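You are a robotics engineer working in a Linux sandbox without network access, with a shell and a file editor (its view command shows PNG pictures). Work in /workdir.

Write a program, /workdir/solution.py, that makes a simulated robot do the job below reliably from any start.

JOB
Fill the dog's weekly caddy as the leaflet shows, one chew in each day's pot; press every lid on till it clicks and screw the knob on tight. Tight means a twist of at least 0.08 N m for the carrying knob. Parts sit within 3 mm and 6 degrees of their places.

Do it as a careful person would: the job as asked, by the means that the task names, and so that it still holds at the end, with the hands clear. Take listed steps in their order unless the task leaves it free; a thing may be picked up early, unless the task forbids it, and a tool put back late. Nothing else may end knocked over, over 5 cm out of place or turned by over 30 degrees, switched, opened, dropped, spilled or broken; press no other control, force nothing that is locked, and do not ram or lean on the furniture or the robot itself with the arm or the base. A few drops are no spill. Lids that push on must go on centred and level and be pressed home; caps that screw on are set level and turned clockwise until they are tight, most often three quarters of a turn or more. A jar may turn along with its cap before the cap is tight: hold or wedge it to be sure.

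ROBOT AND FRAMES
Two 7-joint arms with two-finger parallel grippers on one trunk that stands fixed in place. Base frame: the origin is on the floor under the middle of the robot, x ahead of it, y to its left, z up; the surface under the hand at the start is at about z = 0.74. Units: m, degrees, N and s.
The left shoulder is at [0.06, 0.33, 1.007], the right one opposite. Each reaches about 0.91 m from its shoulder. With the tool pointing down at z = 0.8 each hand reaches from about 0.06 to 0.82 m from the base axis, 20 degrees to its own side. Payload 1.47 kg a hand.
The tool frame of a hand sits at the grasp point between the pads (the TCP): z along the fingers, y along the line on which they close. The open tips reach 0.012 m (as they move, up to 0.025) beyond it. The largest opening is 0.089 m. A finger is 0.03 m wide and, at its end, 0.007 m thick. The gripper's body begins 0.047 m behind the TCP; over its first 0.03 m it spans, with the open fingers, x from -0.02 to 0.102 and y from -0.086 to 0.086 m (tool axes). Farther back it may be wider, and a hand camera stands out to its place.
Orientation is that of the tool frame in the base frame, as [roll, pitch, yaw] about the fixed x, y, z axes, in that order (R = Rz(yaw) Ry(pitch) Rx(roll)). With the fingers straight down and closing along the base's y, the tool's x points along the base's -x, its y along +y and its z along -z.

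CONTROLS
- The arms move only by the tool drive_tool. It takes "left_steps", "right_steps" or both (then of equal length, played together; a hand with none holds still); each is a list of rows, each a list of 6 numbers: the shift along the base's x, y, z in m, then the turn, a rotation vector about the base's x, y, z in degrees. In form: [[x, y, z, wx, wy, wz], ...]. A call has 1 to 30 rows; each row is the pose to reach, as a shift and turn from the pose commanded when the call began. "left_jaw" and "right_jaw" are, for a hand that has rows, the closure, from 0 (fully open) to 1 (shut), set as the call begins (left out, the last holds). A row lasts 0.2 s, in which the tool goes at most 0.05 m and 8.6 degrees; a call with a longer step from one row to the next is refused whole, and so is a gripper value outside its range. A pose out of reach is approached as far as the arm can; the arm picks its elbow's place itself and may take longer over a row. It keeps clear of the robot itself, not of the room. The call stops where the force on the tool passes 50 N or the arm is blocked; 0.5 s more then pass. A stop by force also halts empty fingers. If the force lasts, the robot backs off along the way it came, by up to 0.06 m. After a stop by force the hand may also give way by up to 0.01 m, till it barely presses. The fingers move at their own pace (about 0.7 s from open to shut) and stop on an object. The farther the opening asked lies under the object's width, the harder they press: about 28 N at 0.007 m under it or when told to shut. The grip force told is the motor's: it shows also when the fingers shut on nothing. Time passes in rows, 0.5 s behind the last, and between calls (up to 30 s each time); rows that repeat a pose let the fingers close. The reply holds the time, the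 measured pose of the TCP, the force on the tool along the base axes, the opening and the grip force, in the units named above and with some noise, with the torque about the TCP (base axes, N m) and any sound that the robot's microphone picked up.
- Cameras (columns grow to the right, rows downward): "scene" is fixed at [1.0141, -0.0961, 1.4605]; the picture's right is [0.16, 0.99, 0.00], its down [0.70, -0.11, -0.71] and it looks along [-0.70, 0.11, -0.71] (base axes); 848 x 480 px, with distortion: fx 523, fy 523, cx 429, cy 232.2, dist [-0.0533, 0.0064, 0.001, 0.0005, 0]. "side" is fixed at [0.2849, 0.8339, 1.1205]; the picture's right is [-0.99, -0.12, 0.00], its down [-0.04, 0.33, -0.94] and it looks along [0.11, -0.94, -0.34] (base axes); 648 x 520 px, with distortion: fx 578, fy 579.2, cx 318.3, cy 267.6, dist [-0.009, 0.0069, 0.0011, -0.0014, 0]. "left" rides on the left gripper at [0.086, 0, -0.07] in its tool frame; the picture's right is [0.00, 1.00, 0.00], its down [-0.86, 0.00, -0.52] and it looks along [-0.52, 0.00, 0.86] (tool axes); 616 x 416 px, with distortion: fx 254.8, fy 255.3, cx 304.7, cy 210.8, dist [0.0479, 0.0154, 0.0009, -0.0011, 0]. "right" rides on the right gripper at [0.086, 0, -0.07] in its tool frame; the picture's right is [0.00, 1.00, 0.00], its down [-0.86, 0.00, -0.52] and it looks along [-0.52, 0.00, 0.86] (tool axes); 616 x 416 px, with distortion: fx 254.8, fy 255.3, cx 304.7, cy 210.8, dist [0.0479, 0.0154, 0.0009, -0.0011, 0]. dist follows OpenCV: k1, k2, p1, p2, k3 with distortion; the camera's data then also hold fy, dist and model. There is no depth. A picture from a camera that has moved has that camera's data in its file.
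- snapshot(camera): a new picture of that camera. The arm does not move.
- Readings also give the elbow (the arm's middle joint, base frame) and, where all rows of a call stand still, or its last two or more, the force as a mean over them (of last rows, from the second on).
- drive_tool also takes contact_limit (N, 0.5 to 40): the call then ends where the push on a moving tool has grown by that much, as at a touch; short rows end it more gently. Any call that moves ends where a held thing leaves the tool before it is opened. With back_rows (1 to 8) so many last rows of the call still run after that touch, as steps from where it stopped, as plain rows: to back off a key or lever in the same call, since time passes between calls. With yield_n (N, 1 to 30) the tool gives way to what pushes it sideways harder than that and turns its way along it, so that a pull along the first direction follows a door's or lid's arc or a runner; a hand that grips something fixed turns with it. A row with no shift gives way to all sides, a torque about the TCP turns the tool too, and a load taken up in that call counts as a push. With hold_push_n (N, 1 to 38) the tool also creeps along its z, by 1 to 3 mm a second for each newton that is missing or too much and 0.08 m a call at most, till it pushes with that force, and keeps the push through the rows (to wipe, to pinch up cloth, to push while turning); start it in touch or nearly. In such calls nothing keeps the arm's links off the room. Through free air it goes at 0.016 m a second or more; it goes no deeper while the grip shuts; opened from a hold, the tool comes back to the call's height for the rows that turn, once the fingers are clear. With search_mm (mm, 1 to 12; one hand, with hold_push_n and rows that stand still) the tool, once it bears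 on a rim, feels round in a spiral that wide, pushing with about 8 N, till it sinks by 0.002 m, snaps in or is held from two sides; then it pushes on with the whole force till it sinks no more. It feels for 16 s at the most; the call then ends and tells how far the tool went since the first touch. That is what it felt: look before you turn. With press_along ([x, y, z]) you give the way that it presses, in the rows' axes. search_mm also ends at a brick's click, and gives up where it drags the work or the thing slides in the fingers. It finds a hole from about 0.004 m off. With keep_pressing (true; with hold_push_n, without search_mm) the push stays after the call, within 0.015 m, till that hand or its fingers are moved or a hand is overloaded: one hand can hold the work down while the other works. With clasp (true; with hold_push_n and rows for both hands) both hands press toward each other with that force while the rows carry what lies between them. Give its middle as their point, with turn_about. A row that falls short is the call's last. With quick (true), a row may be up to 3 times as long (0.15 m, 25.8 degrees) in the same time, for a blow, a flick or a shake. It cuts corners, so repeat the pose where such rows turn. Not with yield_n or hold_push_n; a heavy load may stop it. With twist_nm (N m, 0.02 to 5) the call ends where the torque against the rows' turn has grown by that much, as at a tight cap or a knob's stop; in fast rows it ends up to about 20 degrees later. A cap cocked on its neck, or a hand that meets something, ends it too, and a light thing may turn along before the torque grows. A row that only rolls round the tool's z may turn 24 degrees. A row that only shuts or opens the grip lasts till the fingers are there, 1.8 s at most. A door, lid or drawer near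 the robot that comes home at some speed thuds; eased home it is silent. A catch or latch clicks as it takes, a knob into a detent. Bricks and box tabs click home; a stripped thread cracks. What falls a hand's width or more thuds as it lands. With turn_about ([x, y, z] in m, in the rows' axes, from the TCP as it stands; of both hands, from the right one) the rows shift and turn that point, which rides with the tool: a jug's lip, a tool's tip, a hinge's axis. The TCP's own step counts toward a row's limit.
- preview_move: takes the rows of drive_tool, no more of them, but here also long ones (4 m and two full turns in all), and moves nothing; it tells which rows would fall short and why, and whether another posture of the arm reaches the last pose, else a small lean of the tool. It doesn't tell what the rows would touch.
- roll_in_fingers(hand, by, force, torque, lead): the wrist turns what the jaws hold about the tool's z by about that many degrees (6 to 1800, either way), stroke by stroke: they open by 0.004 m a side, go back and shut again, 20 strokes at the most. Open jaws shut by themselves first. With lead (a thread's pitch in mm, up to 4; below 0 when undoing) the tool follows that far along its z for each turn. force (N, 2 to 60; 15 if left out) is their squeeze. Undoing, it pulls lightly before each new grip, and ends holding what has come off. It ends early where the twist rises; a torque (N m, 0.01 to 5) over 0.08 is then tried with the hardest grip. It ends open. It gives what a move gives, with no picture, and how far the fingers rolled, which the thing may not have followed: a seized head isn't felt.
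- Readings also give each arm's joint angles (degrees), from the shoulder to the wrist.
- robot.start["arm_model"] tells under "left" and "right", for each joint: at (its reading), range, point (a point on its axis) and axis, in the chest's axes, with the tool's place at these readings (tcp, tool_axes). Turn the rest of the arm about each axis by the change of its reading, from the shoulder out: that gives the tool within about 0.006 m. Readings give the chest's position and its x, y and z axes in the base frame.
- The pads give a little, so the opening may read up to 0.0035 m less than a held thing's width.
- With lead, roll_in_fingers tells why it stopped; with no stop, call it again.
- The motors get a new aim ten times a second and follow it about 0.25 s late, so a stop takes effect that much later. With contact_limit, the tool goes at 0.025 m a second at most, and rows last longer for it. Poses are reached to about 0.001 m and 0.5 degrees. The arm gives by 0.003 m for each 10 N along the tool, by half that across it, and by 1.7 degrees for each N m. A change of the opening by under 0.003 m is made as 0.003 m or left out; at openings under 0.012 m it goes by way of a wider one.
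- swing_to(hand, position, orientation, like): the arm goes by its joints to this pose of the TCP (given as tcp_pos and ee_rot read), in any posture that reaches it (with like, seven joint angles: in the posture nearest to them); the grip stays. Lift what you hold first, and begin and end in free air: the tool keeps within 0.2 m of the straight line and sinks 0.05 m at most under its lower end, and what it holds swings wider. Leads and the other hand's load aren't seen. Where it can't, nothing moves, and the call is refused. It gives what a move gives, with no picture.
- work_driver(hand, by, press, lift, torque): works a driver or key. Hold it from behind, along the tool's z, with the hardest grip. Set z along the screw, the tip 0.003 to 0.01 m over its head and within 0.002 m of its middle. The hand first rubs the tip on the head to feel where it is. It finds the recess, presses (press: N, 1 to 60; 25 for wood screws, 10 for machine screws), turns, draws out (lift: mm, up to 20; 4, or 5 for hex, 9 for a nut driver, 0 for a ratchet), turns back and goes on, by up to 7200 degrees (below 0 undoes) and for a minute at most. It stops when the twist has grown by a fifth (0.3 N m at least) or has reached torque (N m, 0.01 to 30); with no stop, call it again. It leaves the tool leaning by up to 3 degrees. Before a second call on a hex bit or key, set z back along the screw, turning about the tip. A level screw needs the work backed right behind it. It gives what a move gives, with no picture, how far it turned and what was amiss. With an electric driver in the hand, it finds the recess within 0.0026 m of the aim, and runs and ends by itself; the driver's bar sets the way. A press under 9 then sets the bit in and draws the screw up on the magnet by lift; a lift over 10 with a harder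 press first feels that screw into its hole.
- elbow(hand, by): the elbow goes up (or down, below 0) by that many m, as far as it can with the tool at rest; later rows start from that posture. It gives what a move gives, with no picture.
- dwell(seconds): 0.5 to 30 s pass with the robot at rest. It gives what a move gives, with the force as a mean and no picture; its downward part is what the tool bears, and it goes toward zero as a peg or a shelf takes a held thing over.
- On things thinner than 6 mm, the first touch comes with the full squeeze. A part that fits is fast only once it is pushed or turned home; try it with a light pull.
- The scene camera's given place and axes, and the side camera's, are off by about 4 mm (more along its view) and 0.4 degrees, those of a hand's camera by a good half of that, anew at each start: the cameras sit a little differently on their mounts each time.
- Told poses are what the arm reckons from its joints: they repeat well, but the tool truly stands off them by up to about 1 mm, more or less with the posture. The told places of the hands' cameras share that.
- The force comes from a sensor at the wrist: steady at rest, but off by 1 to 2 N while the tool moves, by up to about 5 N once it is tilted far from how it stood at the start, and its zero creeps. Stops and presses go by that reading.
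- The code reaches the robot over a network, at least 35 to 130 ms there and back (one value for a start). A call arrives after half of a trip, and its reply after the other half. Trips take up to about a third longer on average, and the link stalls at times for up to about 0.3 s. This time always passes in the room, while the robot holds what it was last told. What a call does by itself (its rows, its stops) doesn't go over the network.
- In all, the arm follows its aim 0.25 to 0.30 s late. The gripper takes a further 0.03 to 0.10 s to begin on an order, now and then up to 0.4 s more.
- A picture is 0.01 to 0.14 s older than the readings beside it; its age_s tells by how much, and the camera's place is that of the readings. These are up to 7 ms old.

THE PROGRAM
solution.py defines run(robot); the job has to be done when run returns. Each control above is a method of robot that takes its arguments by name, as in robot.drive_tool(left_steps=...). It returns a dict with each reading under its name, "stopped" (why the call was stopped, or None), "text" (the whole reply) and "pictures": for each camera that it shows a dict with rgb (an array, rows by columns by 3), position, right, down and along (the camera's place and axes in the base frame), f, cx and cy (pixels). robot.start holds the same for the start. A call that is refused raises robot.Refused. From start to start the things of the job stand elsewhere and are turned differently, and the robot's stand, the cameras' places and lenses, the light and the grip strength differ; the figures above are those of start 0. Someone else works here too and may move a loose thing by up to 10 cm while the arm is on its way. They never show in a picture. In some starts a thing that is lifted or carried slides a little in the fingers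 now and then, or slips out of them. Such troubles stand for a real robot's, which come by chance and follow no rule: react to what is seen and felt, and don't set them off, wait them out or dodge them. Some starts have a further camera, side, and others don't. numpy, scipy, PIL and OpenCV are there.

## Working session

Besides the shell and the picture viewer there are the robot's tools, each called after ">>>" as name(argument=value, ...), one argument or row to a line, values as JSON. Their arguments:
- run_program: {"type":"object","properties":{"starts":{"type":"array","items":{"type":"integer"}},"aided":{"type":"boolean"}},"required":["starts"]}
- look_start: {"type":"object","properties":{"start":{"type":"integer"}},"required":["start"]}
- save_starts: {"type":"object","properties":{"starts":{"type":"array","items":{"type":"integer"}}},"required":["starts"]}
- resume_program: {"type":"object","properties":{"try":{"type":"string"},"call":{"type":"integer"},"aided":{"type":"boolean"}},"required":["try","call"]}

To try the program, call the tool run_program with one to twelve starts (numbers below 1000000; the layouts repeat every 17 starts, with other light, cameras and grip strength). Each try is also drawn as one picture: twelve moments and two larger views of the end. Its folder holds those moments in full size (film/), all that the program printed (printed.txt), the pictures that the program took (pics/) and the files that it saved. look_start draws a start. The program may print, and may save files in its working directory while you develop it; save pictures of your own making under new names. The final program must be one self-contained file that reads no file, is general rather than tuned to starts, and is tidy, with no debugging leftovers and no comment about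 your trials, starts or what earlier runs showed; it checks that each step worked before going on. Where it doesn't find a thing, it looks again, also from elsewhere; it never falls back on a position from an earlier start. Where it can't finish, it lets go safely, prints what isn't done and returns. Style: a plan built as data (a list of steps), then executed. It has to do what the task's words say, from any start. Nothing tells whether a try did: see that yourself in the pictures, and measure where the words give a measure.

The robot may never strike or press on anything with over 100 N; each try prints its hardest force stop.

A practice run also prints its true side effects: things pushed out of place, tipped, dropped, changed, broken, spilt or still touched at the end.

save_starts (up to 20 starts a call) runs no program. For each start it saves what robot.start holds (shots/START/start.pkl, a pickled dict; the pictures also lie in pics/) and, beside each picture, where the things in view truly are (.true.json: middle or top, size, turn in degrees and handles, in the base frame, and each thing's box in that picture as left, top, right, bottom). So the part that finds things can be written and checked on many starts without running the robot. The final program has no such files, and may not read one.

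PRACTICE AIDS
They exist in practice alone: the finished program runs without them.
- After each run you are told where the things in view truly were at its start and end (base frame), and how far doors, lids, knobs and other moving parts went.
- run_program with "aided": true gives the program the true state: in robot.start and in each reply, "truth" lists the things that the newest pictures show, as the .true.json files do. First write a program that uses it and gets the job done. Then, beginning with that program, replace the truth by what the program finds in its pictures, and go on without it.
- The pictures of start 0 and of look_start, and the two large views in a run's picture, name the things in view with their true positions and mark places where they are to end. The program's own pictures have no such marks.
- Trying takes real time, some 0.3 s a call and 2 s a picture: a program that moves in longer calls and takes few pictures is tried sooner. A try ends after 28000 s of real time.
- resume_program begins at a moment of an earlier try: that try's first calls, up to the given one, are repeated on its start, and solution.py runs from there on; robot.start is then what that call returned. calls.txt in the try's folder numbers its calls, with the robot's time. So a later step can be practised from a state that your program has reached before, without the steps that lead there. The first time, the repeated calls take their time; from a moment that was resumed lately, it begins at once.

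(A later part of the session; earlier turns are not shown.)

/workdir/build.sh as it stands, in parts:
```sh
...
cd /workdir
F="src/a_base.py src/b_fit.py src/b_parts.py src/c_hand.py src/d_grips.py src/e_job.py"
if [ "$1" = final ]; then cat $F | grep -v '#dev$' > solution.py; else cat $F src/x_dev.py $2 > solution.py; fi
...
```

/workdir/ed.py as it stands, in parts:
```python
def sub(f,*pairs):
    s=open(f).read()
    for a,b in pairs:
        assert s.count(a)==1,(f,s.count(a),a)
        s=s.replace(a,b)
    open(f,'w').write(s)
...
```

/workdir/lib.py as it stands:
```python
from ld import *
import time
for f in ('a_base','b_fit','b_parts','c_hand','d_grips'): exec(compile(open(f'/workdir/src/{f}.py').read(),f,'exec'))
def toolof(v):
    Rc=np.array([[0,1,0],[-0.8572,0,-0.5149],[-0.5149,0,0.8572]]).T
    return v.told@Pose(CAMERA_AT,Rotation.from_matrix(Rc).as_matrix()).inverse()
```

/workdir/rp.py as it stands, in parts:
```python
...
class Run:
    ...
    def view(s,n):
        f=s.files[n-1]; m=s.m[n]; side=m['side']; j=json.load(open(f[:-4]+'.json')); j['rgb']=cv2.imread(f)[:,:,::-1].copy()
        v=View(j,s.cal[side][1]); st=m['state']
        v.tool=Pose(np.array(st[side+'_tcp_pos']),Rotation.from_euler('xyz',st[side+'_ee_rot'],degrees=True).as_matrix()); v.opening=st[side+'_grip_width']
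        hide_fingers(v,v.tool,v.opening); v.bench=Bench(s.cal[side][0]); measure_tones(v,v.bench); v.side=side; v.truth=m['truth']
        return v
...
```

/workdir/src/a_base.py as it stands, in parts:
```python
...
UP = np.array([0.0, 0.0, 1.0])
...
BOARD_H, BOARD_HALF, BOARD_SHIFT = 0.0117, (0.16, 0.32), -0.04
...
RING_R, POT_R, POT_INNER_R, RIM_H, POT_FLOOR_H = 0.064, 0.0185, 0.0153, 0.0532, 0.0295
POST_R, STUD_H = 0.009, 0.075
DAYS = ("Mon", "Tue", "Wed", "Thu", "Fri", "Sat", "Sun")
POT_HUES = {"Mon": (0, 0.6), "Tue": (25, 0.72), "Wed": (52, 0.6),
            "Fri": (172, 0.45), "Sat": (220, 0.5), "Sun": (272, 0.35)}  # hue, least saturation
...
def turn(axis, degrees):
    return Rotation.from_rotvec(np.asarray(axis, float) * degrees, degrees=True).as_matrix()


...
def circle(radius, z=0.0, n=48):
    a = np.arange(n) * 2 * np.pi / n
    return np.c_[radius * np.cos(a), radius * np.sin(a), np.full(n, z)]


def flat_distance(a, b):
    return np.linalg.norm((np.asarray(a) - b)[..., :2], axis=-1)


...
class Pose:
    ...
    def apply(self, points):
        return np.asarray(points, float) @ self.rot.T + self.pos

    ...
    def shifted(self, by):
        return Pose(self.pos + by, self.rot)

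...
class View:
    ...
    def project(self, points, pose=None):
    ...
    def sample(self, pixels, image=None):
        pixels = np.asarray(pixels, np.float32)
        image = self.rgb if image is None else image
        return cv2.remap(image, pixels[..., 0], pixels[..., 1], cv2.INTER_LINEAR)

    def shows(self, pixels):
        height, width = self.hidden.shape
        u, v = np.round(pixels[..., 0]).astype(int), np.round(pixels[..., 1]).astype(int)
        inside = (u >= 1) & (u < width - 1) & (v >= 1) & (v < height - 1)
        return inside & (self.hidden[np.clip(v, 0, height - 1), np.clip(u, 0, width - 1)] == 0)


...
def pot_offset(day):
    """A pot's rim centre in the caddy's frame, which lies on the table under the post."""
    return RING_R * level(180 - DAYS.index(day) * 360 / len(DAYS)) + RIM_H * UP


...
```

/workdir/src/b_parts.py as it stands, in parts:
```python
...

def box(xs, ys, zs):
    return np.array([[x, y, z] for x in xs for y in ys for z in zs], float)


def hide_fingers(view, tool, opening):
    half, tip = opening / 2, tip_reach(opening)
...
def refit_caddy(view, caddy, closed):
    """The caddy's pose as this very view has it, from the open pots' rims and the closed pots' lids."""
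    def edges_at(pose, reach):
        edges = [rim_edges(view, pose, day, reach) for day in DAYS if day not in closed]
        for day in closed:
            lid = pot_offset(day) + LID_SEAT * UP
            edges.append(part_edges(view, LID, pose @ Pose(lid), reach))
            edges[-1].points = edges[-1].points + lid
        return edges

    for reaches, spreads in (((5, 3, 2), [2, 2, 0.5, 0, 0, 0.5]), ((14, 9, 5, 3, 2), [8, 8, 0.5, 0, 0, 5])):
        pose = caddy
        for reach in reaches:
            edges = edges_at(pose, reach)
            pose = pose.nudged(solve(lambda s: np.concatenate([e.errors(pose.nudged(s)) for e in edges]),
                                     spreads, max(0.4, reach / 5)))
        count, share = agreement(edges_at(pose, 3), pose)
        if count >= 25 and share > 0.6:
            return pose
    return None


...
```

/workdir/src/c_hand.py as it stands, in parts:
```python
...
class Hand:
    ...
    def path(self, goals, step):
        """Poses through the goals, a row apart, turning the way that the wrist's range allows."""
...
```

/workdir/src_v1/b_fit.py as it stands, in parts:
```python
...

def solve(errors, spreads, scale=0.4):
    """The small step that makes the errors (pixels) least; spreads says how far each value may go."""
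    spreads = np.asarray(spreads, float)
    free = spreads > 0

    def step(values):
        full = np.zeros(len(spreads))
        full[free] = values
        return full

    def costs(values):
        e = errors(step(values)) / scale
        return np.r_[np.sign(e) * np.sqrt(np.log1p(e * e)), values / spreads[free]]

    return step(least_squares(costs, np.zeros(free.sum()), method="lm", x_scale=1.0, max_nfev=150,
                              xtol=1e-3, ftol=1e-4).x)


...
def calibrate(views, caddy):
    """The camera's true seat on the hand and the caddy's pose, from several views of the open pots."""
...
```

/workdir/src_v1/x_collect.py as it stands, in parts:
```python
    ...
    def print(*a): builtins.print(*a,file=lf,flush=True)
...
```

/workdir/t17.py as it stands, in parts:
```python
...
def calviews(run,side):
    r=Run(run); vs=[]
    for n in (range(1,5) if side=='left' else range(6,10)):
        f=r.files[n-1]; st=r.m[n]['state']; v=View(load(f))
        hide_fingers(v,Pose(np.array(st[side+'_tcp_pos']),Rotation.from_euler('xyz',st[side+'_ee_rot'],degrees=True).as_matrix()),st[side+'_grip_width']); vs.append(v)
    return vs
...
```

```bash
cd /workdir && awk -F'[][ ]' '$2>=196 && $2<=206' runs/015_start102/log.txt | cut -c1-250; awk '$1>=199 && $1<=205' runs/015_start102/replies.txt | cut -c1-300; echo; awk -F'[][ ]' '$2>=118 && $2<=140' runs/015_start112/log.txt | cut -c1-250; echo; awk -F'[][ ]' '$2>=100 && $2<=162' runs/015_start107/log.txt | cut -c1-250
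```

```text
[196 325s p49] touch [-0.2, -0.2, 0.3] [-0.7 -0.1 1] []
[200 330s p49] laid <[431.7, 30.8, 821.4] ax[0.0, 0.0] h-83.8> [0.2, -1.0, 1.1] [-0.1 0.4 1.1] [-89 -22.9 126.3 124.6 26.4 44.6 -64]
[201 332s p49] NOTE drive_tool None snap
[201 332s p49] press 20 <[432.5, 29.6, 820.2] ax[-0.0, 0.2] h-83.9> [0.1 0.3 15.2] 0.0315 [snap]
[202 334s p49] NOTE drive_tool stopped in row 4 (left hand): the held thing left the tool; the commanded pose is now the measured one None
[202 334s p49] press 2 <[431.8, 31.0, 821.3] ax[-0.2, -0.0] h-84.0> [0 0 0.3] 0.03 [snap]
[203 335s p49] RESULT Mon [snap]
[203 335s p49] STEP check the Tue chew
[205 337s p50] refit <[495.3, 30.4, 739.6] ax[0.0, 0.0] h0.0>
[205 337s p50] INPOT Tue [0.1, 0.2, 0.0] 0.1012 0.9395 true [[-0.1, -0.0, 778.0] tilt 0 yaw 90 [[[0.495 0.03 0.783] -90]]]
[205 337s p50] STEP press a lid on the Tue pot
199 drive_tool left {'left_jaw': 0.6621621621621622} [0.4324, 0.0315, 0.8336] [179.7, -0.2, -84.0] [0.2, 0.1, 0.3] [-0.02, 0.03, 0.01] 0.0296 0.0 [-87.1, -22.0, 123.6, 124.3, 26.1, 46.4, -64.1] None None
200 drive_tool left {'contact_limit': 5} [0.4319, 0.0298, 0.8225] [-179.9, 0.2, -84.1] [-0.1, 0.4, 1.1] [-0.02, -0.01, 0.01] 0.0296 0.1 [-89.0, -22.9, 126.3, 124.6, 26.4, 44.6, -64.0] stopped in row 6 (left hand): the force on the tool changed by as much as was asked; the commanded pose now lies on 
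201 drive_tool left {'hold_push_n': 20, 'press_along': [0, 0, -1], 'yield_n': 2} [0.4325, 0.0296, 0.8202] [-180.0, 0.2, -83.9] [0.1, 0.3, 15.2] [-0.02, -0.01, 0.0] 0.0315 1.9 [-89.3, -23.5, 126.5, 124.4, 27.1, 44.6, -64.4] None snap
202 drive_tool left {'hold_push_n': 2, 'press_along': [0, 0, -1], 'yield_n': 2} [0.4318, 0.031, 0.8213] [179.8, 0.0, -84.0] [0.0, 0.0, 0.3] [-0.01, 0.01, 0.01] 0.03 0.0 [-89.1, -23.1, 126.1, 124.7, 26.9, 44.7, -64.5] stopped in row 4 (left hand): the held thing left the tool; the commanded pose is n
203 drive_tool left {} [0.4312, 0.0309, 0.8414] [179.8, 0.0, -84.0] [-0.1, 0.0, 0.2] [0.0, -0.01, 0.01] 0.03 0.1 [-86.4, -20.5, 123.2, 124.2, 23.8, 46.9, -62.4] None None
204 drive_tool left {'left_jaw': 1.0} [0.4384, 0.1596, 0.868] [179.9, -0.1, -77.1] [0.1, -0.1, 0.3] [0.01, 0.02, 0.01] 0.0 22.9 [-80.6, 7.8, 105.3, 136.8, -10.3, 45.8, -45.1] None None

[118 208s p32] hover probiotic chew <[432.0, 387.0, 760.2] ax[0.0, 0.0] h23.2> 1 [err [0.0, -1.0, 0.2] tilt 0 yaw 23]
[118 208s p32] grip left True 0.03338 <[432.0, 387.0, 786.7] ax[0.0, 0.0] h-66.8> <[651.8, 50.5, 819.7] ax[0.0, 0.0] h-90.2> 104.5 115.1
[121 213s p32] closed 0.0168 16.7 [-0.1 0.2 0.3] <[0.4, 0.0, 26.0] ax[-0.1, 0.0] h-90.0>
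[124 217s p33] held <[1.2, 0.1, 26.0] ax[-0.1, 0.0] h-90.0> 0.8148 prior <[0.4, 0.0, 26.0] ax[-0.1, 0.0] h-90.0> true [[-0.9, -0.9, 25.4] tilt 0 yaw 0] 0.0168
[124 217s p33] refit <[594.6, 78.8, 739.0] ax[0.0, 0.0] h-0.2>
[125 218s p33] NOTE drive_tool stopped in row 3 (left hand): the held thing left the tool; the commanded pose is now the measured one None
[125 218s p33] SETBACK put a probiotic chew in the Fri pot Setback('the left hand was stopped in row 3 (left hand): the held thing left the tool; the commanded pose is now the measured one')
[128 221s p34] refit <[594.4, 79.0, 739.2] ax[0.0, 0.0] h-0.2>
[128 221s p34] INPOT Fri [-2.4, -1.0, 0.0] 0.06155 0.9416 true [[-2.7, -0.2, 778.0] tilt 0 yaw 0 [[[0.595 0.08 0.783] -90]]]
[128 221s p34] STEP square up the Fri chew
[130 222s p35] refit <[594.4, 78.9, 739.2] ax[0.0, 0.0] h-0.2>
[130 222s p35] INPOT Fri [-2.4, -1.0, 0.0] 0.001302 0.9412 true [[-2.7, -0.2, 778.0] tilt 0 yaw 0 [[[0.595 0.08 0.783] -90]]]
[132 227s p35] laid <[650.3, 55.5, 813.8] ax[3.1, -41.8] h-85.3> [0.3, -0.4, 1.1] [-1 0.5 1.3] [-131.6 -50 133.7 93 87.4 69.9 -119.5]
[135 232s p36] refit <[594.4, 78.7, 738.9] ax[0.0, 0.0] h-0.2>
[135 232s p36] INPOT Fri [0.3, 0.1, 0.0] -0.5142 0.9411 true [[0.3, 0.8, 778.0] tilt 0 yaw 0 [[[0.595 0.08 0.783] -90]]]
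[135 232s p36] STEP put a salmon chew in the Wed pot
[137 234s p37] above salmon chew <[599.7, 294.6, 760.2] ax[0.0, 0.0] h-7.3> 1 [err [-0.3, -1.4, 0.2] tilt 0 yaw -7]
[139 236s p38] hover salmon chew <[599.7, 294.7, 760.2] ax[0.0, 0.0] h-7.4> 1 [err [-0.3, -1.3, 0.2] tilt 0 yaw -7]
[139 236s p38] grip left True 0.06746 <[599.7, 294.7, 786.7] ax[0.0, 0.0] h-97.4> <[608.9, 141.1, 819.7] ax[0.0, 0.0] h-90.2> 86.38 108.8

[100 164s p27] above probiotic chew <[449.8, 62.5, 760.2] ax[0.0, 0.0] h-35.9> 1 [err [0.8, -0.5, 0.2] tilt 0 yaw -36]
[102 166s p28] hover probiotic chew <[449.9, 62.5, 760.2] ax[0.0, 0.0] h-35.3> 1 [err [0.9, -0.5, 0.2] tilt 0 yaw -36]
[102 166s p28] grip left True 0.1402 <[449.9, 62.5, 786.7] ax[0.0, 0.0] h-125.3> <[455.4, -71.0, 819.7] ax[0.0, 0.0] h-89.9> 89.13 135.5
[105 171s p28] closed 0.0099 0.1 [-0.1 -0.3 -0.2] <[0.8, 0.0, 25.9] ax[-0.3, 0.0] h-90.0>
[106 172s p28] SETBACK put a probiotic chew in the Tue pot Setback('the fingers missed the probiotic chew')
[109 175s p29] above probiotic chew <[326.1, 154.5, 760.2] ax[0.0, 0.0] h-26.8> 1 [err [1.1, -0.5, 0.2] tilt 0 yaw -117]
[111 177s p30] hover probiotic chew <[326.1, 154.5, 760.2] ax[0.0, 0.0] h62.7> 1 [err [1.1, -0.5, 0.2] tilt 0 yaw -117]
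[111 177s p30] grip left True 0.1193 <[326.1, 154.5, 786.7] ax[0.0, 0.0] h-117.3> <[455.4, -71.0, 819.7] ax[0.0, 0.0] h-89.9> 96.08 135.5
[114 182s p30] closed 0.0173 17.3 [-0.1 0 -0.1] <[-0.3, 0.0, 26.7] ax[0.3, -0.0] h-180.0>
[117 186s p31] held <[0.6, -0.9, 26.7] ax[0.3, -0.0] h-180.0> 0.9706 prior <[-0.3, 0.0, 26.7] ax[0.3, -0.0] h-180.0> true [[-0.7, -0.5, 26.1] tilt 1 yaw -90] 0.0173
[117 186s p31] refit <[495.8, -120.7, 740.1] ax[0.0, 0.0] h-0.0>
[123 194s p32] refit <[496.1, -120.6, 740.2] ax[0.0, 0.0] h0.2>
[123 194s p32] INPOT Tue [-2.6, 3.6, 0.0] 30.21 0.9421 true [[-2.1, 4.0, 778.0] tilt 0 yaw -60 [[[0.495 -0.12 0.783] -90]]]
[123 194s p32] STEP square up the Tue chew
[125 198s p32] laid <[456.1, -64.0, 814.8] ax[-10.2, -40.2] h-105.3> [0.4, -0.4, 0.7] [-0.2 -0.6 0] [-22.6 46.7 60.8 121.5 4.4 22.9 -84.2]
[128 204s p33] refit <[495.6, -120.9, 740.1] ax[0.0, 0.0] h0.1>
[128 204s p33] INPOT Tue [1.6, 1.0, 0.0] 0.3521 0.9397 true [[1.9, 1.0, 778.0] tilt 0 yaw -90 [[[0.495 -0.12 0.783] -90]]]
[130 209s p33] laid <[459.0, -66.1, 814.7] ax[-19.7, -35.3] h-120.3> [1.1, 0.2, 0.8] [0.4 -0.8 0.1] [-19.7 51.3 59.3 110.6 -0.3 39.1 -92.1]
[133 214s p34] refit <[495.5, -120.5, 740.1] ax[0.0, 0.0] h0.1>
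[133 214s p34] INPOT Tue [0.0, 0.1, 0.0] -0.3274 0.9397 true [[-0.1, -0.0, 778.0] tilt 0 yaw -90 [[[0.495 -0.12 0.783] -90]]]
[133 214s p34] STEP put a probiotic chew in the Fri pot
[135 216s p35] SETBACK put a probiotic chew in the Fri pot Setback('the probiotic chew is no longer where it was')
[141 223s p38] above probiotic chew <[395.5, 19.9, 760.2] ax[0.0, 0.0] h-36.1> 1 [err [0.5, -0.1, 0.2] tilt 0 yaw -36]
[143 225s p39] hover probiotic chew <[395.5, 19.9, 760.2] ax[0.0, 0.0] h-36.7> 1 [err [0.5, -0.1, 0.2] tilt 0 yaw -36]
[143 225s p39] grip left True 0.115 <[395.5, 19.9, 786.7] ax[0.0, 0.0] h-126.7> <[553.3, -148.1, 819.7] ax[0.0, 0.0] h-89.9> 96.1 134.2
[146 229s p39] closed 0.0167 16.3 [-0.2 0.6 2.2] <[-0.3, -0.0, 27.5] ax[-0.2, -0.0] h-90.0>
[149 233s p40] held <[3.8, -0.4, 27.5] ax[-0.2, -0.0] h-90.0> 1 prior <[-0.3, -0.0, 27.5] ax[-0.2, -0.0] h-90.0> true [[-0.4, 0.3, 30.1] tilt 0 yaw 0] 0.0167
[149 233s p40] SETBACK put a probiotic chew in the Fri pot Setback('the probiotic chew has slid in the fingers')
[155 242s p41] above probiotic chew <[516.1, 38.2, 760.2] ax[0.0, 0.0] h0.6> 1 [err [1.1, -0.8, 0.2] tilt 0 yaw 0]
[157 245s p42] hover probiotic chew <[516.2, 38.2, 760.2] ax[0.0, 0.0] h0.9> 1 [err [1.2, -0.8, 0.2] tilt 0 yaw 0]
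[157 245s p42] grip left True 0.03257 <[516.2, 38.2, 786.7] ax[0.0, 0.0] h-89.1> <[553.3, -148.1, 819.7] ax[0.0, 0.0] h-89.9> 123.5 134.2
[160 250s p42] closed 0.0173 16.7 [-0.3 0.6 2.1] <[-0.2, 0.0, 27.2] ax[-0.4, -0.0] h-90.0>
```

```bash
cd /workdir && for r in runs/013_* runs/015_*; do grep -A2 "no longer where\|has moved\|missed the" $r/log.txt | grep -m1 "above" | sed "s|^|${r:5} |" | cut -c1-150; done; cat > t18.py <<'EOF'
from rp import *
r=Run('015_start106'); out=[]
for n in (1,3,4):
    v=r.view(n); c=v.bench.caddy
    g=np.moveaxis(np.mgrid[130:-130:-0.5,130:-130:-0.5],0,-1)/1000
    im=v.sample(v.project(c.apply(np.dstack([g,np.full(g.shape[:2],BOARD_H+0.008)])))).astype(np.uint8)[:,:,::-1].copy()
    im=np.clip(im*1.8,0,255).astype(np.uint8)
    for rad in (92,100): cv2.circle(im,(260,260),rad*2,(0,255,0),1)
    out.append(im)
cv2.imwrite('v/a.png',np.hstack(out))
EOF
python3 t18.py
```

```text
013_start11 [321 504s p71] above knob <[585.8, -164.4, 766.7] ax[0.0, 0.0] h0.0> 0.9167 [err [-0.2, -0.4, -0.3] tilt 0 yaw 73]
013_start14 [31 50s p13] above joint chew <[620.0, 180.7, 760.2] ax[0.0, 0.0] h-23.5> 0.875 [err [1.0, -0.3, 0.2] tilt 0 yaw 66]
013_start17 [306 488s p68] above knob <[519.5, 239.0, 766.7] ax[0.0, 0.0] h0.0> 0.8689 [err [0.5, -0.0, -0.3] tilt 0 yaw 83]
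013_start20 [165 268s p44] above salmon chew <[348.0, 39.0, 760.2] ax[0.0, 0.0] h-7.8> 1 [err [-1.0, -1.0, 0.2] tilt 0 yaw 172]
013_start22 [54 88s p19] above joint chew <[557.2, 153.3, 760.2] ax[0.0, 0.0] h48.3> 0.963 [err [-0.8, -0.7, 0.2] tilt 0 yaw 47]
013_start23 [224 359s p55] above lid <[705.7, -291.4, 757.2] ax[0.0, 0.0] h0.0> 1 [err [-0.3, 0.6, -0.8] tilt 0 yaw 117]
013_start7 [328 440s p40] above lid <[691.0, -271.6, 757.2] ax[0.0, 0.0] h0.0> 1 [err [-0.0, 0.4, -0.8] tilt 0 yaw -97]
015_start105 [40 84s p14] above joint chew <[406.7, -54.6, 760.2] ax[0.0, 0.0] h6.8> 0.9524 [err [1.7, -0.6, 0.2] tilt 0 yaw -173]
015_start107 [109 175s p29] above probiotic chew <[326.1, 154.5, 760.2] ax[0.0, 0.0] h-26.8> 1 [err [1.1, -0.5, 0.2] tilt 0 yaw -117]
015_start109 [321 544s p72] above knob <[436.7, 31.1, 766.7] ax[0.0, 0.0] h0.0> 0.9841 [err [-0.3, 1.1, -0.3] tilt 0 yaw 146]
015_start112 [337 538s p77] above knob <[599.5, -86.5, 766.7] ax[0.0, 0.0] h0.0> 0.95 [err [0.5, -0.5, -0.3] tilt 0 yaw 9]
```

View /workdir/v/a.png

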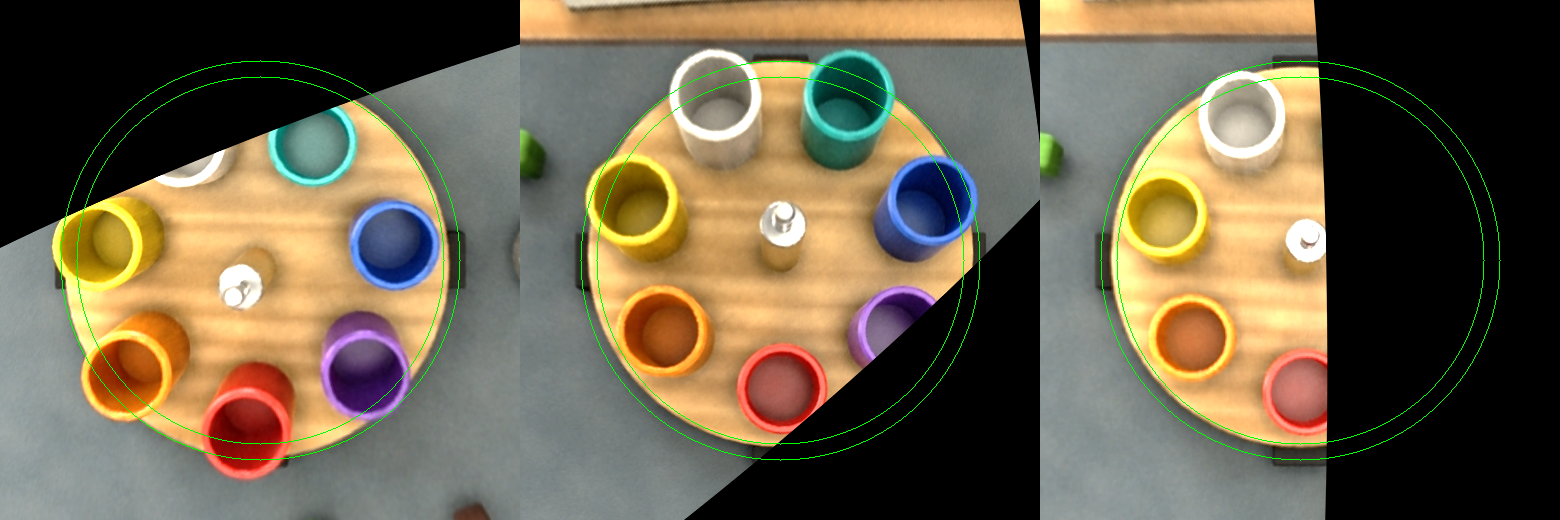

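```bash
cd /workdir && for s in 109 112; do grep "stock" runs/015_start$s/log.txt | grep -o "\[knob [^]]*\]"; grep -A4 "STEP screw" runs/015_start$s/log.txt | cut -c1-160; done; awk '$1==318' runs/015_start109/replies.txt | cut -c1-140; awk '$1==334' runs/015_start112/replies.txt | cut -c1-140; for r in runs/015_*; do grep "stock" $r/log.txt | grep -o "\[[a-z]\+ \[" | sort | uniq -c | tr -d '\n['; echo; done; grep -h "RESULT knob" runs/015_*/log.txt | cut -d']' -f2 | tr '\n' ';'
```

```text
[knob [436.7, 28.9]
[knob [354.1, -126.1]
[316 534s p70] STEP screw the knob on tight
[319 541s p71] SETBACK screw the knob on tight Setback('the knob is no longer where it was')
[321 544s p72] above knob <[436.7, 31.1, 766.7] ax[0.0, 0.0] h0.0> 0.9841 [err [-0.3, 1.1, -0.3] tilt 0 yaw 146]
[323 546s p73] hover knob <[436.6, 31.0, 766.7] ax[0.0, 0.0] h0.0> 0.9535 [err [-0.4, 1.0, -0.3] tilt 0 yaw 146]
[323 546s p73] grip right True 0.02406 <[436.6, 31.0, 792.6] ax[0.0, 0.0] h150.0> <[595.1, -119.2, 852.4] ax[0.0, 0.0] h119.8> 286.2 278.3
[knob [599.6, -86.5]
[knob [352.6, -145.9]
[333 534s p75] STEP screw the knob on tight
[335 536s p76] SETBACK screw the knob on tight Setback('the knob is no longer where it was')
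[337 538s p77] above knob <[599.5, -86.5, 766.7] ax[0.0, 0.0] h0.0> 0.95 [err [0.5, -0.5, -0.3] tilt 0 yaw 9]
[339 540s p78] hover knob <[599.4, -86.6, 766.7] ax[0.0, 0.0] h0.0> 0.9535 [err [0.4, -0.6, -0.3] tilt 0 yaw 9]
[339 540s p78] grip right True 0.003916 <[599.4, -86.6, 792.6] ax[0.0, 0.0] h120.0> <[595.1, 78.4, 852.4] ax[0.0, 0.0] h134.3> 275.7 277
318 drive_tool right {'right_jaw': 0.46621621621621623} [0.4057, -0.17, 0.8657] [-180.0, -0.3, 139.5] [0.3, 0.4, -0.5] [-0.05, 0.05, 0.0] 0.
334 drive_tool right {'right_jaw': 0.46621621621621623} [0.6238, -0.1176, 0.8766] [-179.9, 0.2, 132.0] [0.5, 0.3, -0.1] [-0.06, 0.07, 0.02] 
      3 joint       1 knob       7 lid       2 probi       2 salmo 
      3 joint       1 knob       7 lid       2 probi       2 salmo 
      3 joint       1 knob       7 lid       2 probi       2 salmo 
      3 joint       1 knob       7 lid       2 probi       2 salmo 

      3 joint       1 knob       7 lid       2 probi       2 salmo 
      3 joint       1 knob       7 lid       2 probi       2 salmo 
      3 joint       2 knob       7 lid       2 probi       2 salmo 
      3 joint       2 knob       7 lid       2 probi       2 salmo 
      3 joint       1 knob       7 lid       2 probi       2 salmo 
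      3 joint       1 knob       7 lid       2 probi       2 salmo 
      3 joint       1 knob       7 lid       2 probi       2 salmo 
 RESULT knob 0.28 -0.0003822; RESULT knob 0.23 1.782e-05; RESULT knob 0.32 -0.0005822; RESULT knob 0.3 0.0008178; RESULT knob 0.24 -0.0002822; RESULT knob 0.32 0.0001178; RESULT knob 0.26 0.0002178; RESULT knob 0.24 -0.0009822; RESULT knob 0.32 -0.0006822; RESULT knob 0.29 -0.0003822; RESULT knob 0.28 -0.0001822;
```

```bash
cd /workdir && for r in runs/015_* runs/013_start{9,11,12,14,17,20,36}; do echo -n "${r:5}: "; grep "rolled" $r/log.txt | tail -1 | awk '{printf "%s | ", $0}' | sed 's/.*h[-0-9.]*> //; s/the twist at the wrist rose to the torque asked for//' ; grep "] twist" $r/log.txt | awk '{printf "%s ", $6}'; echo; done; grep -h "refit" runs/015_start108/log.txt | cut -d']' -f2,3,4 | tail -22 | tr '\n' ' ' | sed 's/ax\[0.0, 0.0\]//g; s/refit//g'
```

```text
015_start102: 313  [0.01 0.09 0.01] 0.0486 | 0.1 0.1 0.1 0.12 0.13 0.13 0.14 0.15 0.14 0.12 0.28 
015_start103: 313  [0.08 -0.08 0] 0.0487 | 0.09 0.11 0.12 0.13 0.11 0.14 0.13 0.14 0.15 0.23 
015_start104: 312  [-0.02 0.06 -0.01] 0.0483 | 0.08 0.11 0.1 0.11 0.13 0.13 0.14 0.13 0.13 0.32 
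015_start105: 290  [0.07 0 -0.02] 0.0488 | 0.09 0.09 0.09 0.1 0.1 0.12 0.13 0.12 0.14 0.15 0.14 0.3 
015_start106: 
015_start107: 291  [0.15 0.01 0.01] 0.049 | 0.09 0.1 0.08 0.11 0.12 0.12 0.14 0.13 0.14 0.14 0.15 0.24 
015_start108: 299  [0.08 -0.13 0] 0.0496 | 0.1 0.1 0.13 0.12 0.13 0.14 0.14 0.14 0.14 0.15 0.32 
015_start109: 311  [-0.07 0.01 0] 0.0488 | 0.1 0.12 0.14 0.15 0.13 0.14 0.15 0.15 0.26 
015_start112: 300  [-0.02 0.05 0.01] 0.0488 | 0.11 0.09 0.12 0.12 0.13 0.12 0.15 0.17 0.16 0.13 0.24 
015_start115: 298  [-0.03 -0.1 0.01] 0.0489 | 0.09 0.11 0.11 0.12 0.11 0.14 0.14 0.16 0.13 0.14 0.32 
015_start117: 288  [0.09 0.01 0] 0.0487 | 0.08 0.07 0.09 0.09 0.1 0.1 0.12 0.13 0.13 0.13 0.12 0.13 0.14 0.29 
015_start118: 310  [-0.03 -0.01 0] 0.0501 | 0.09 0.09 0.11 0.1 0.11 0.12 0.14 0.14 0.14 0.12 0.28 
013_start9: 310  [-0.03 0.05 0.01] 0.0489 | 0.1 0.1 0.11 0.12 0.13 0.13 0.14 0.27 
013_start11: 312  [-0.18 -0.02 0] 0.0488 | 0.1 0.12 0.16 
013_start12: 299  [-0.04 -0.08 0] 0.0491 | 0.1 0.11 0.12 0.14 0.14 0.13 0.14 0.3 
013_start14: 308  [0.14 0.07 0] 0.0487 | 0.1 0.1 0.12 0.12 0.12 0.13 0.12 0.27 
013_start17: 312  [-0.06 0.13 0] 0.0487 | 0.09 0.1 0.08 0.12 0.13 0.13 0.13 0.18 
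013_start20: 288  [0.04 -0.05 0.01] 0.0502 | 0.07 0.09 0.1 0.1 0.12 0.13 0.14 0.14 0.14 0.35 
013_start36: 2  [0.09 0.08 -0.02] 0.0488 | 0.1 0.1 0.11 0.12 0.15 
  <[645.8, -21.6, 740.0]  h-0.0>   <[645.7, -21.5, 739.8]  h-0.0>   <[645.5, -21.4, 740.1]  h-0.0>   <[645.4, -21.5, 740.4]  h-0.1>   <[645.5, -21.6, 740.1]  h0.0>   <[645.5, -21.5, 740.2]  h-0.1>   <[645.3, -21.3, 740.0]  h-0.0>   <[645.5, -21.5, 740.0]  h-0.0>   <[645.5, -19.7, 740.4]  h0.2>   <[645.5, -19.5, 740.1]  h0.1>   <[645.9, -19.5, 740.0]  h0.1>   <[645.8, -19.2, 740.1]  h0.0>   <[645.8, -19.9, 740.4]  h0.2>   <[646.2, -19.5, 740.2]  h0.0>   <[645.6, -21.3, 739.1]  h-0.2>   <[645.9, -21.1, 739.4]  h-0.2>   <[646.0, -19.7, 739.8]  h-0.1>   <[645.5, -19.6, 739.2]  h0.2>   <[646.0, -19.7, 739.9]  h-0.1>   <[646.0, -19.2, 739.5]  h0.1>   <[645.3, -19.4, 740.7]  h0.2>   <[646.3, -21.1, 739.5]  h-0.1> 
```

```bash
cd /workdir && cat ed.py && cat > /tmp/e1.py <<'EOF'
import sys; sys.path.insert(0,'/workdir')
from ed import *
# ---- coarse alignment on rims
sub('src/a_base.py','''def flat_distance(a, b):''','''def box(xs, ys, zs):
    return np.array([[x, y, z] for x in xs for y in ys for z in zs], float)


def flat_distance(a, b):''')
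sub('src/b_parts.py','''def box(xs, ys, zs):
    return np.array([[x, y, z] for x in xs for y in ys for z in zs], float)


''','')
sub('src/a_base.py','''POST_R, STUD_H = 0.009, 0.075
''','''POST_R, STUD_H = 0.009, 0.075
CLEAT_R, CLEAT_HALF = 0.097, (0.0055, 0.014)
''')
sub('src/b_fit.py','''def solve(errors, spreads, scale=0.4):''','''def centre_on_rims(view, caddy, closed=()):
    """The pose, near the given one, that best has the bright rims of pots and lids round their darker middles."""
    rings = np.concatenate([pot_offset(day) + np.array([circle(radius, 0.004 * (day in closed), 16) for radius in
                                                        ((0.019, 0.015) if day in closed else (0.0169, 0.0137))])
                            for day in DAYS], 1)
    shifts = box(np.arange(-0.018, 0.019, 0.0015), np.arange(-0.018, 0.019, 0.0015), [0])
    options = []
    for yaw in (0, 3, -3, 6, -6):
        turned = caddy @ Pose(np.zeros(3), turn(UP, yaw))
        rim, middle = view.project(turned.apply(rings)[:, None] + shifts[:, None])
        fall = np.clip(view.sample(rim, view.brightness) - view.sample(middle, view.brightness), -0.25, 0.25)
        score = (fall * view.shows(rim) * view.shows(middle)).sum(1)
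        options.append((score.max(), turned.shifted(shifts[score.argmax()])))
    return max(options, key=lambda option: option[0])[1]


def solve(errors, spreads, scale=0.4):''')
sub('src/b_fit.py','''        pose = caddy
        for reach in (8, 6, 3):''','''        pose = centre_on_rims(view, caddy)
        for reach in (6, 4, 3):''')
sub('src/b_parts.py','''    for reaches, spreads in (((5, 3, 2), [2, 2, 0.5, 0, 0, 0.5]), ((14, 9, 5, 3, 2), [8, 8, 0.5, 0, 0, 5])):
        pose = caddy
        for reach in reaches:''','''    for widely in (False, True):
        pose = centre_on_rims(view, caddy, closed) if widely else caddy
        for reach in (5, 3, 2):''')
sub('src/b_parts.py','''                                     spreads, max(0.4, reach / 5)))''','''                                     [2, 2, 0.5, 0, 0, 3 if widely else 0.5], max(0.4, reach / 5)))''')
EOF
python3 /tmp/e1.py && cat > t19.py <<'EOF'
from t17 import *
rng=np.random.default_rng(0)
for run in sys.argv[1:]:
    out=[]
    for side in ('left','right'):
        c0=Run(run).cal[side][0]; res=[]
        for k in range(3):
            rough=Pose(c0.pos+np.r_[rng.uniform(-.012,.012,2),0],turn(UP,rng.uniform(-5,5)))
            t=time.time(); m,c,sh=calibrate(calviews(run,side),rough); res.append(np.r_[c.pos[:2]*1000,m.pos*1000,sh])
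        res=np.array(res); out.append(f'{side} {np.round(res[0,:5],1)} spread {np.ptp(res[:,:5],axis=0).max():.2f} share {res[:,5].min():.2f}')
    print(run,*out,round(time.time()-t,1))
EOF
python3 t19.py $(ls runs | grep "015_")
```

```text
def sub(f,*pairs):
    s=open(f).read()
    for a,b in pairs:
        assert s.count(a)==1,(f,s.count(a),a)
        s=s.replace(a,b)
    open(f,'w').write(s)
def between(f,a,b,new):
    s=open(f).read(); i=s.index(a); j=s.index(b,i) if b else len(s); open(f,'w').write(s[:i]+new+s[j:])Traceback (most recent call last):
  File "/tmp/e1.py", line 4, in <module>
    sub('src/a_base.py','''def flat_distance(a, b):''','''def box(xs, ys, zs):
    ~~~^^^^^^^^^^^^^^^^^^^^^^^^^^^^^^^^^^^^^^^^^^^^^^^^^^^^^^^^^^^^^^^^^^^^^^^
        return np.array([[x, y, z] for x in xs for y in ys for z in zs], float)
        ^^^^^^^^^^^^^^^^^^^^^^^^^^^^^^^^^^^^^^^^^^^^^^^^^^^^^^^^^^^^^^^^^^^^^^^
    
    
    
    
    def flat_distance(a, b):''')
    ^^^^^^^^^^^^^^^^^^^^^^^^^^^^
  File "/workdir/ed.py", line 3, in sub
    for a,b in pairs:
        ^^^
ValueError: too many values to unpack (expected 2)
python3.13: can't open file '/workdir/t19.py': [Errno 2] No such file or directory
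```

```bash
cd /workdir && sed -i 's/^def sub(f,\*pairs):/def sub(f,*pairs):\n    if isinstance(pairs[0],str): pairs=[pairs]/' ed.py && python3 /tmp/e1.py; cat > t19.py <<'EOF'
from t17 import *
rng=np.random.default_rng(0)
for run in sys.argv[1:]:
    out=[]
    for side in ('left','right'):
        c0=Run(run).cal[side][0]; res=[]
        for k in range(3):
            rough=Pose(c0.pos+np.r_[rng.uniform(-.012,.012,2),0],turn(UP,rng.uniform(-5,5)))
            t=time.time(); m,c,sh=calibrate(calviews(run,side),rough); res.append(np.r_[c.pos[:2]*1000,m.pos*1000,sh])
        res=np.array(res); out.append(f'{side} {np.round(res[0,:5],1)} spread {np.ptp(res[:,:5],axis=0).max():.2f} share {res[:,5].min():.2f}')
    print(run,*out,round(time.time()-t,1))
EOF
python3 t19.py $(ls runs | grep "015_")
```

```text
015_start102 left [ 4.957e+02  3.030e+01  7.000e-01 -1.000e-01  3.600e+00] spread 0.00 share 0.99 right [ 4.961e+02  2.960e+01 -1.000e-01  1.500e+00 -3.400e+00] spread 0.00 share 1.00 0.4
015_start103 left [ 4.439e+02 -6.960e+01  0.000e+00 -1.000e-01  1.800e+00] spread 0.00 share 0.98 right [ 4.438e+02 -6.980e+01 -6.000e-01 -2.000e-01  1.000e+00] spread 0.00 share 1.00 0.4
015_start104 left [ 4.948e+02 -2.070e+01 -4.100e+00  2.000e-01 -2.000e+00] spread 0.00 share 0.99 right [494.2 -21.5  -1.7  -2.2  -1.8] spread 0.00 share 0.99 0.4
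015_start105 left [ 495.7 -120.1    0.7   -1.3    1.9] spread 0.00 share 0.99 right [ 497.  -120.9   -1.1   -0.9    5.4] spread 0.00 share 0.99 0.4
015_start106 left [5.945e+02 2.910e+01 1.500e+00 4.000e-01 2.600e+00] spread 0.00 share 1.00 right [595.5  29.4   2.6   2.7   2.4] spread 0.00 share 0.98 0.4
015_start107 left [ 4.958e+02 -1.206e+02 -1.000e-01 -5.000e-01  1.000e+00] spread 0.00 share 1.00 right [ 495.5 -120.2   -0.    -1.2   -4.8] spread 0.00 share 0.98 0.4
015_start108 left [645.8 -21.6   2.9  -1.4   6.6] spread 0.00 share 0.99 right [ 6.455e+02 -1.960e+01  4.000e-01 -3.800e+00 -4.300e+00] spread 0.00 share 1.00 0.4
015_start109 left [ 5.944e+02 -1.195e+02 -2.000e+00 -4.000e-01 -3.300e+00] spread 0.00 share 0.99 right [ 5.950e+02 -1.194e+02  9.000e-01  2.000e-01  1.000e-01] spread 0.00 share 0.99 0.4
015_start112 left [594.6  78.9   1.5  -3.    4.1] spread 0.00 share 1.00 right [ 5.957e+02  7.950e+01  1.500e+00 -5.000e-01 -3.400e+00] spread 0.00 share 0.97 0.5
015_start115 left [ 594.2 -120.7    2.2   -1.2   -1.4] spread 0.00 share 0.99 right [ 5.949e+02 -1.203e+02  2.000e+00 -4.000e-01 -1.000e+00] spread 0.00 share 0.99 0.5
015_start117 left [ 544.4 -120.     0.9   -0.9    1.6] spread 0.00 share 0.97 right [ 5.444e+02 -1.205e+02 -2.000e-01  7.000e-01  1.000e-01] spread 0.00 share 0.94 0.4
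015_start118 left [595.3  30.2  -0.6   0.    7.2] spread 0.00 share 0.99 right [595.1  30.6   2.4  -0.6   0.6] spread 0.00 share 0.99 0.5
```

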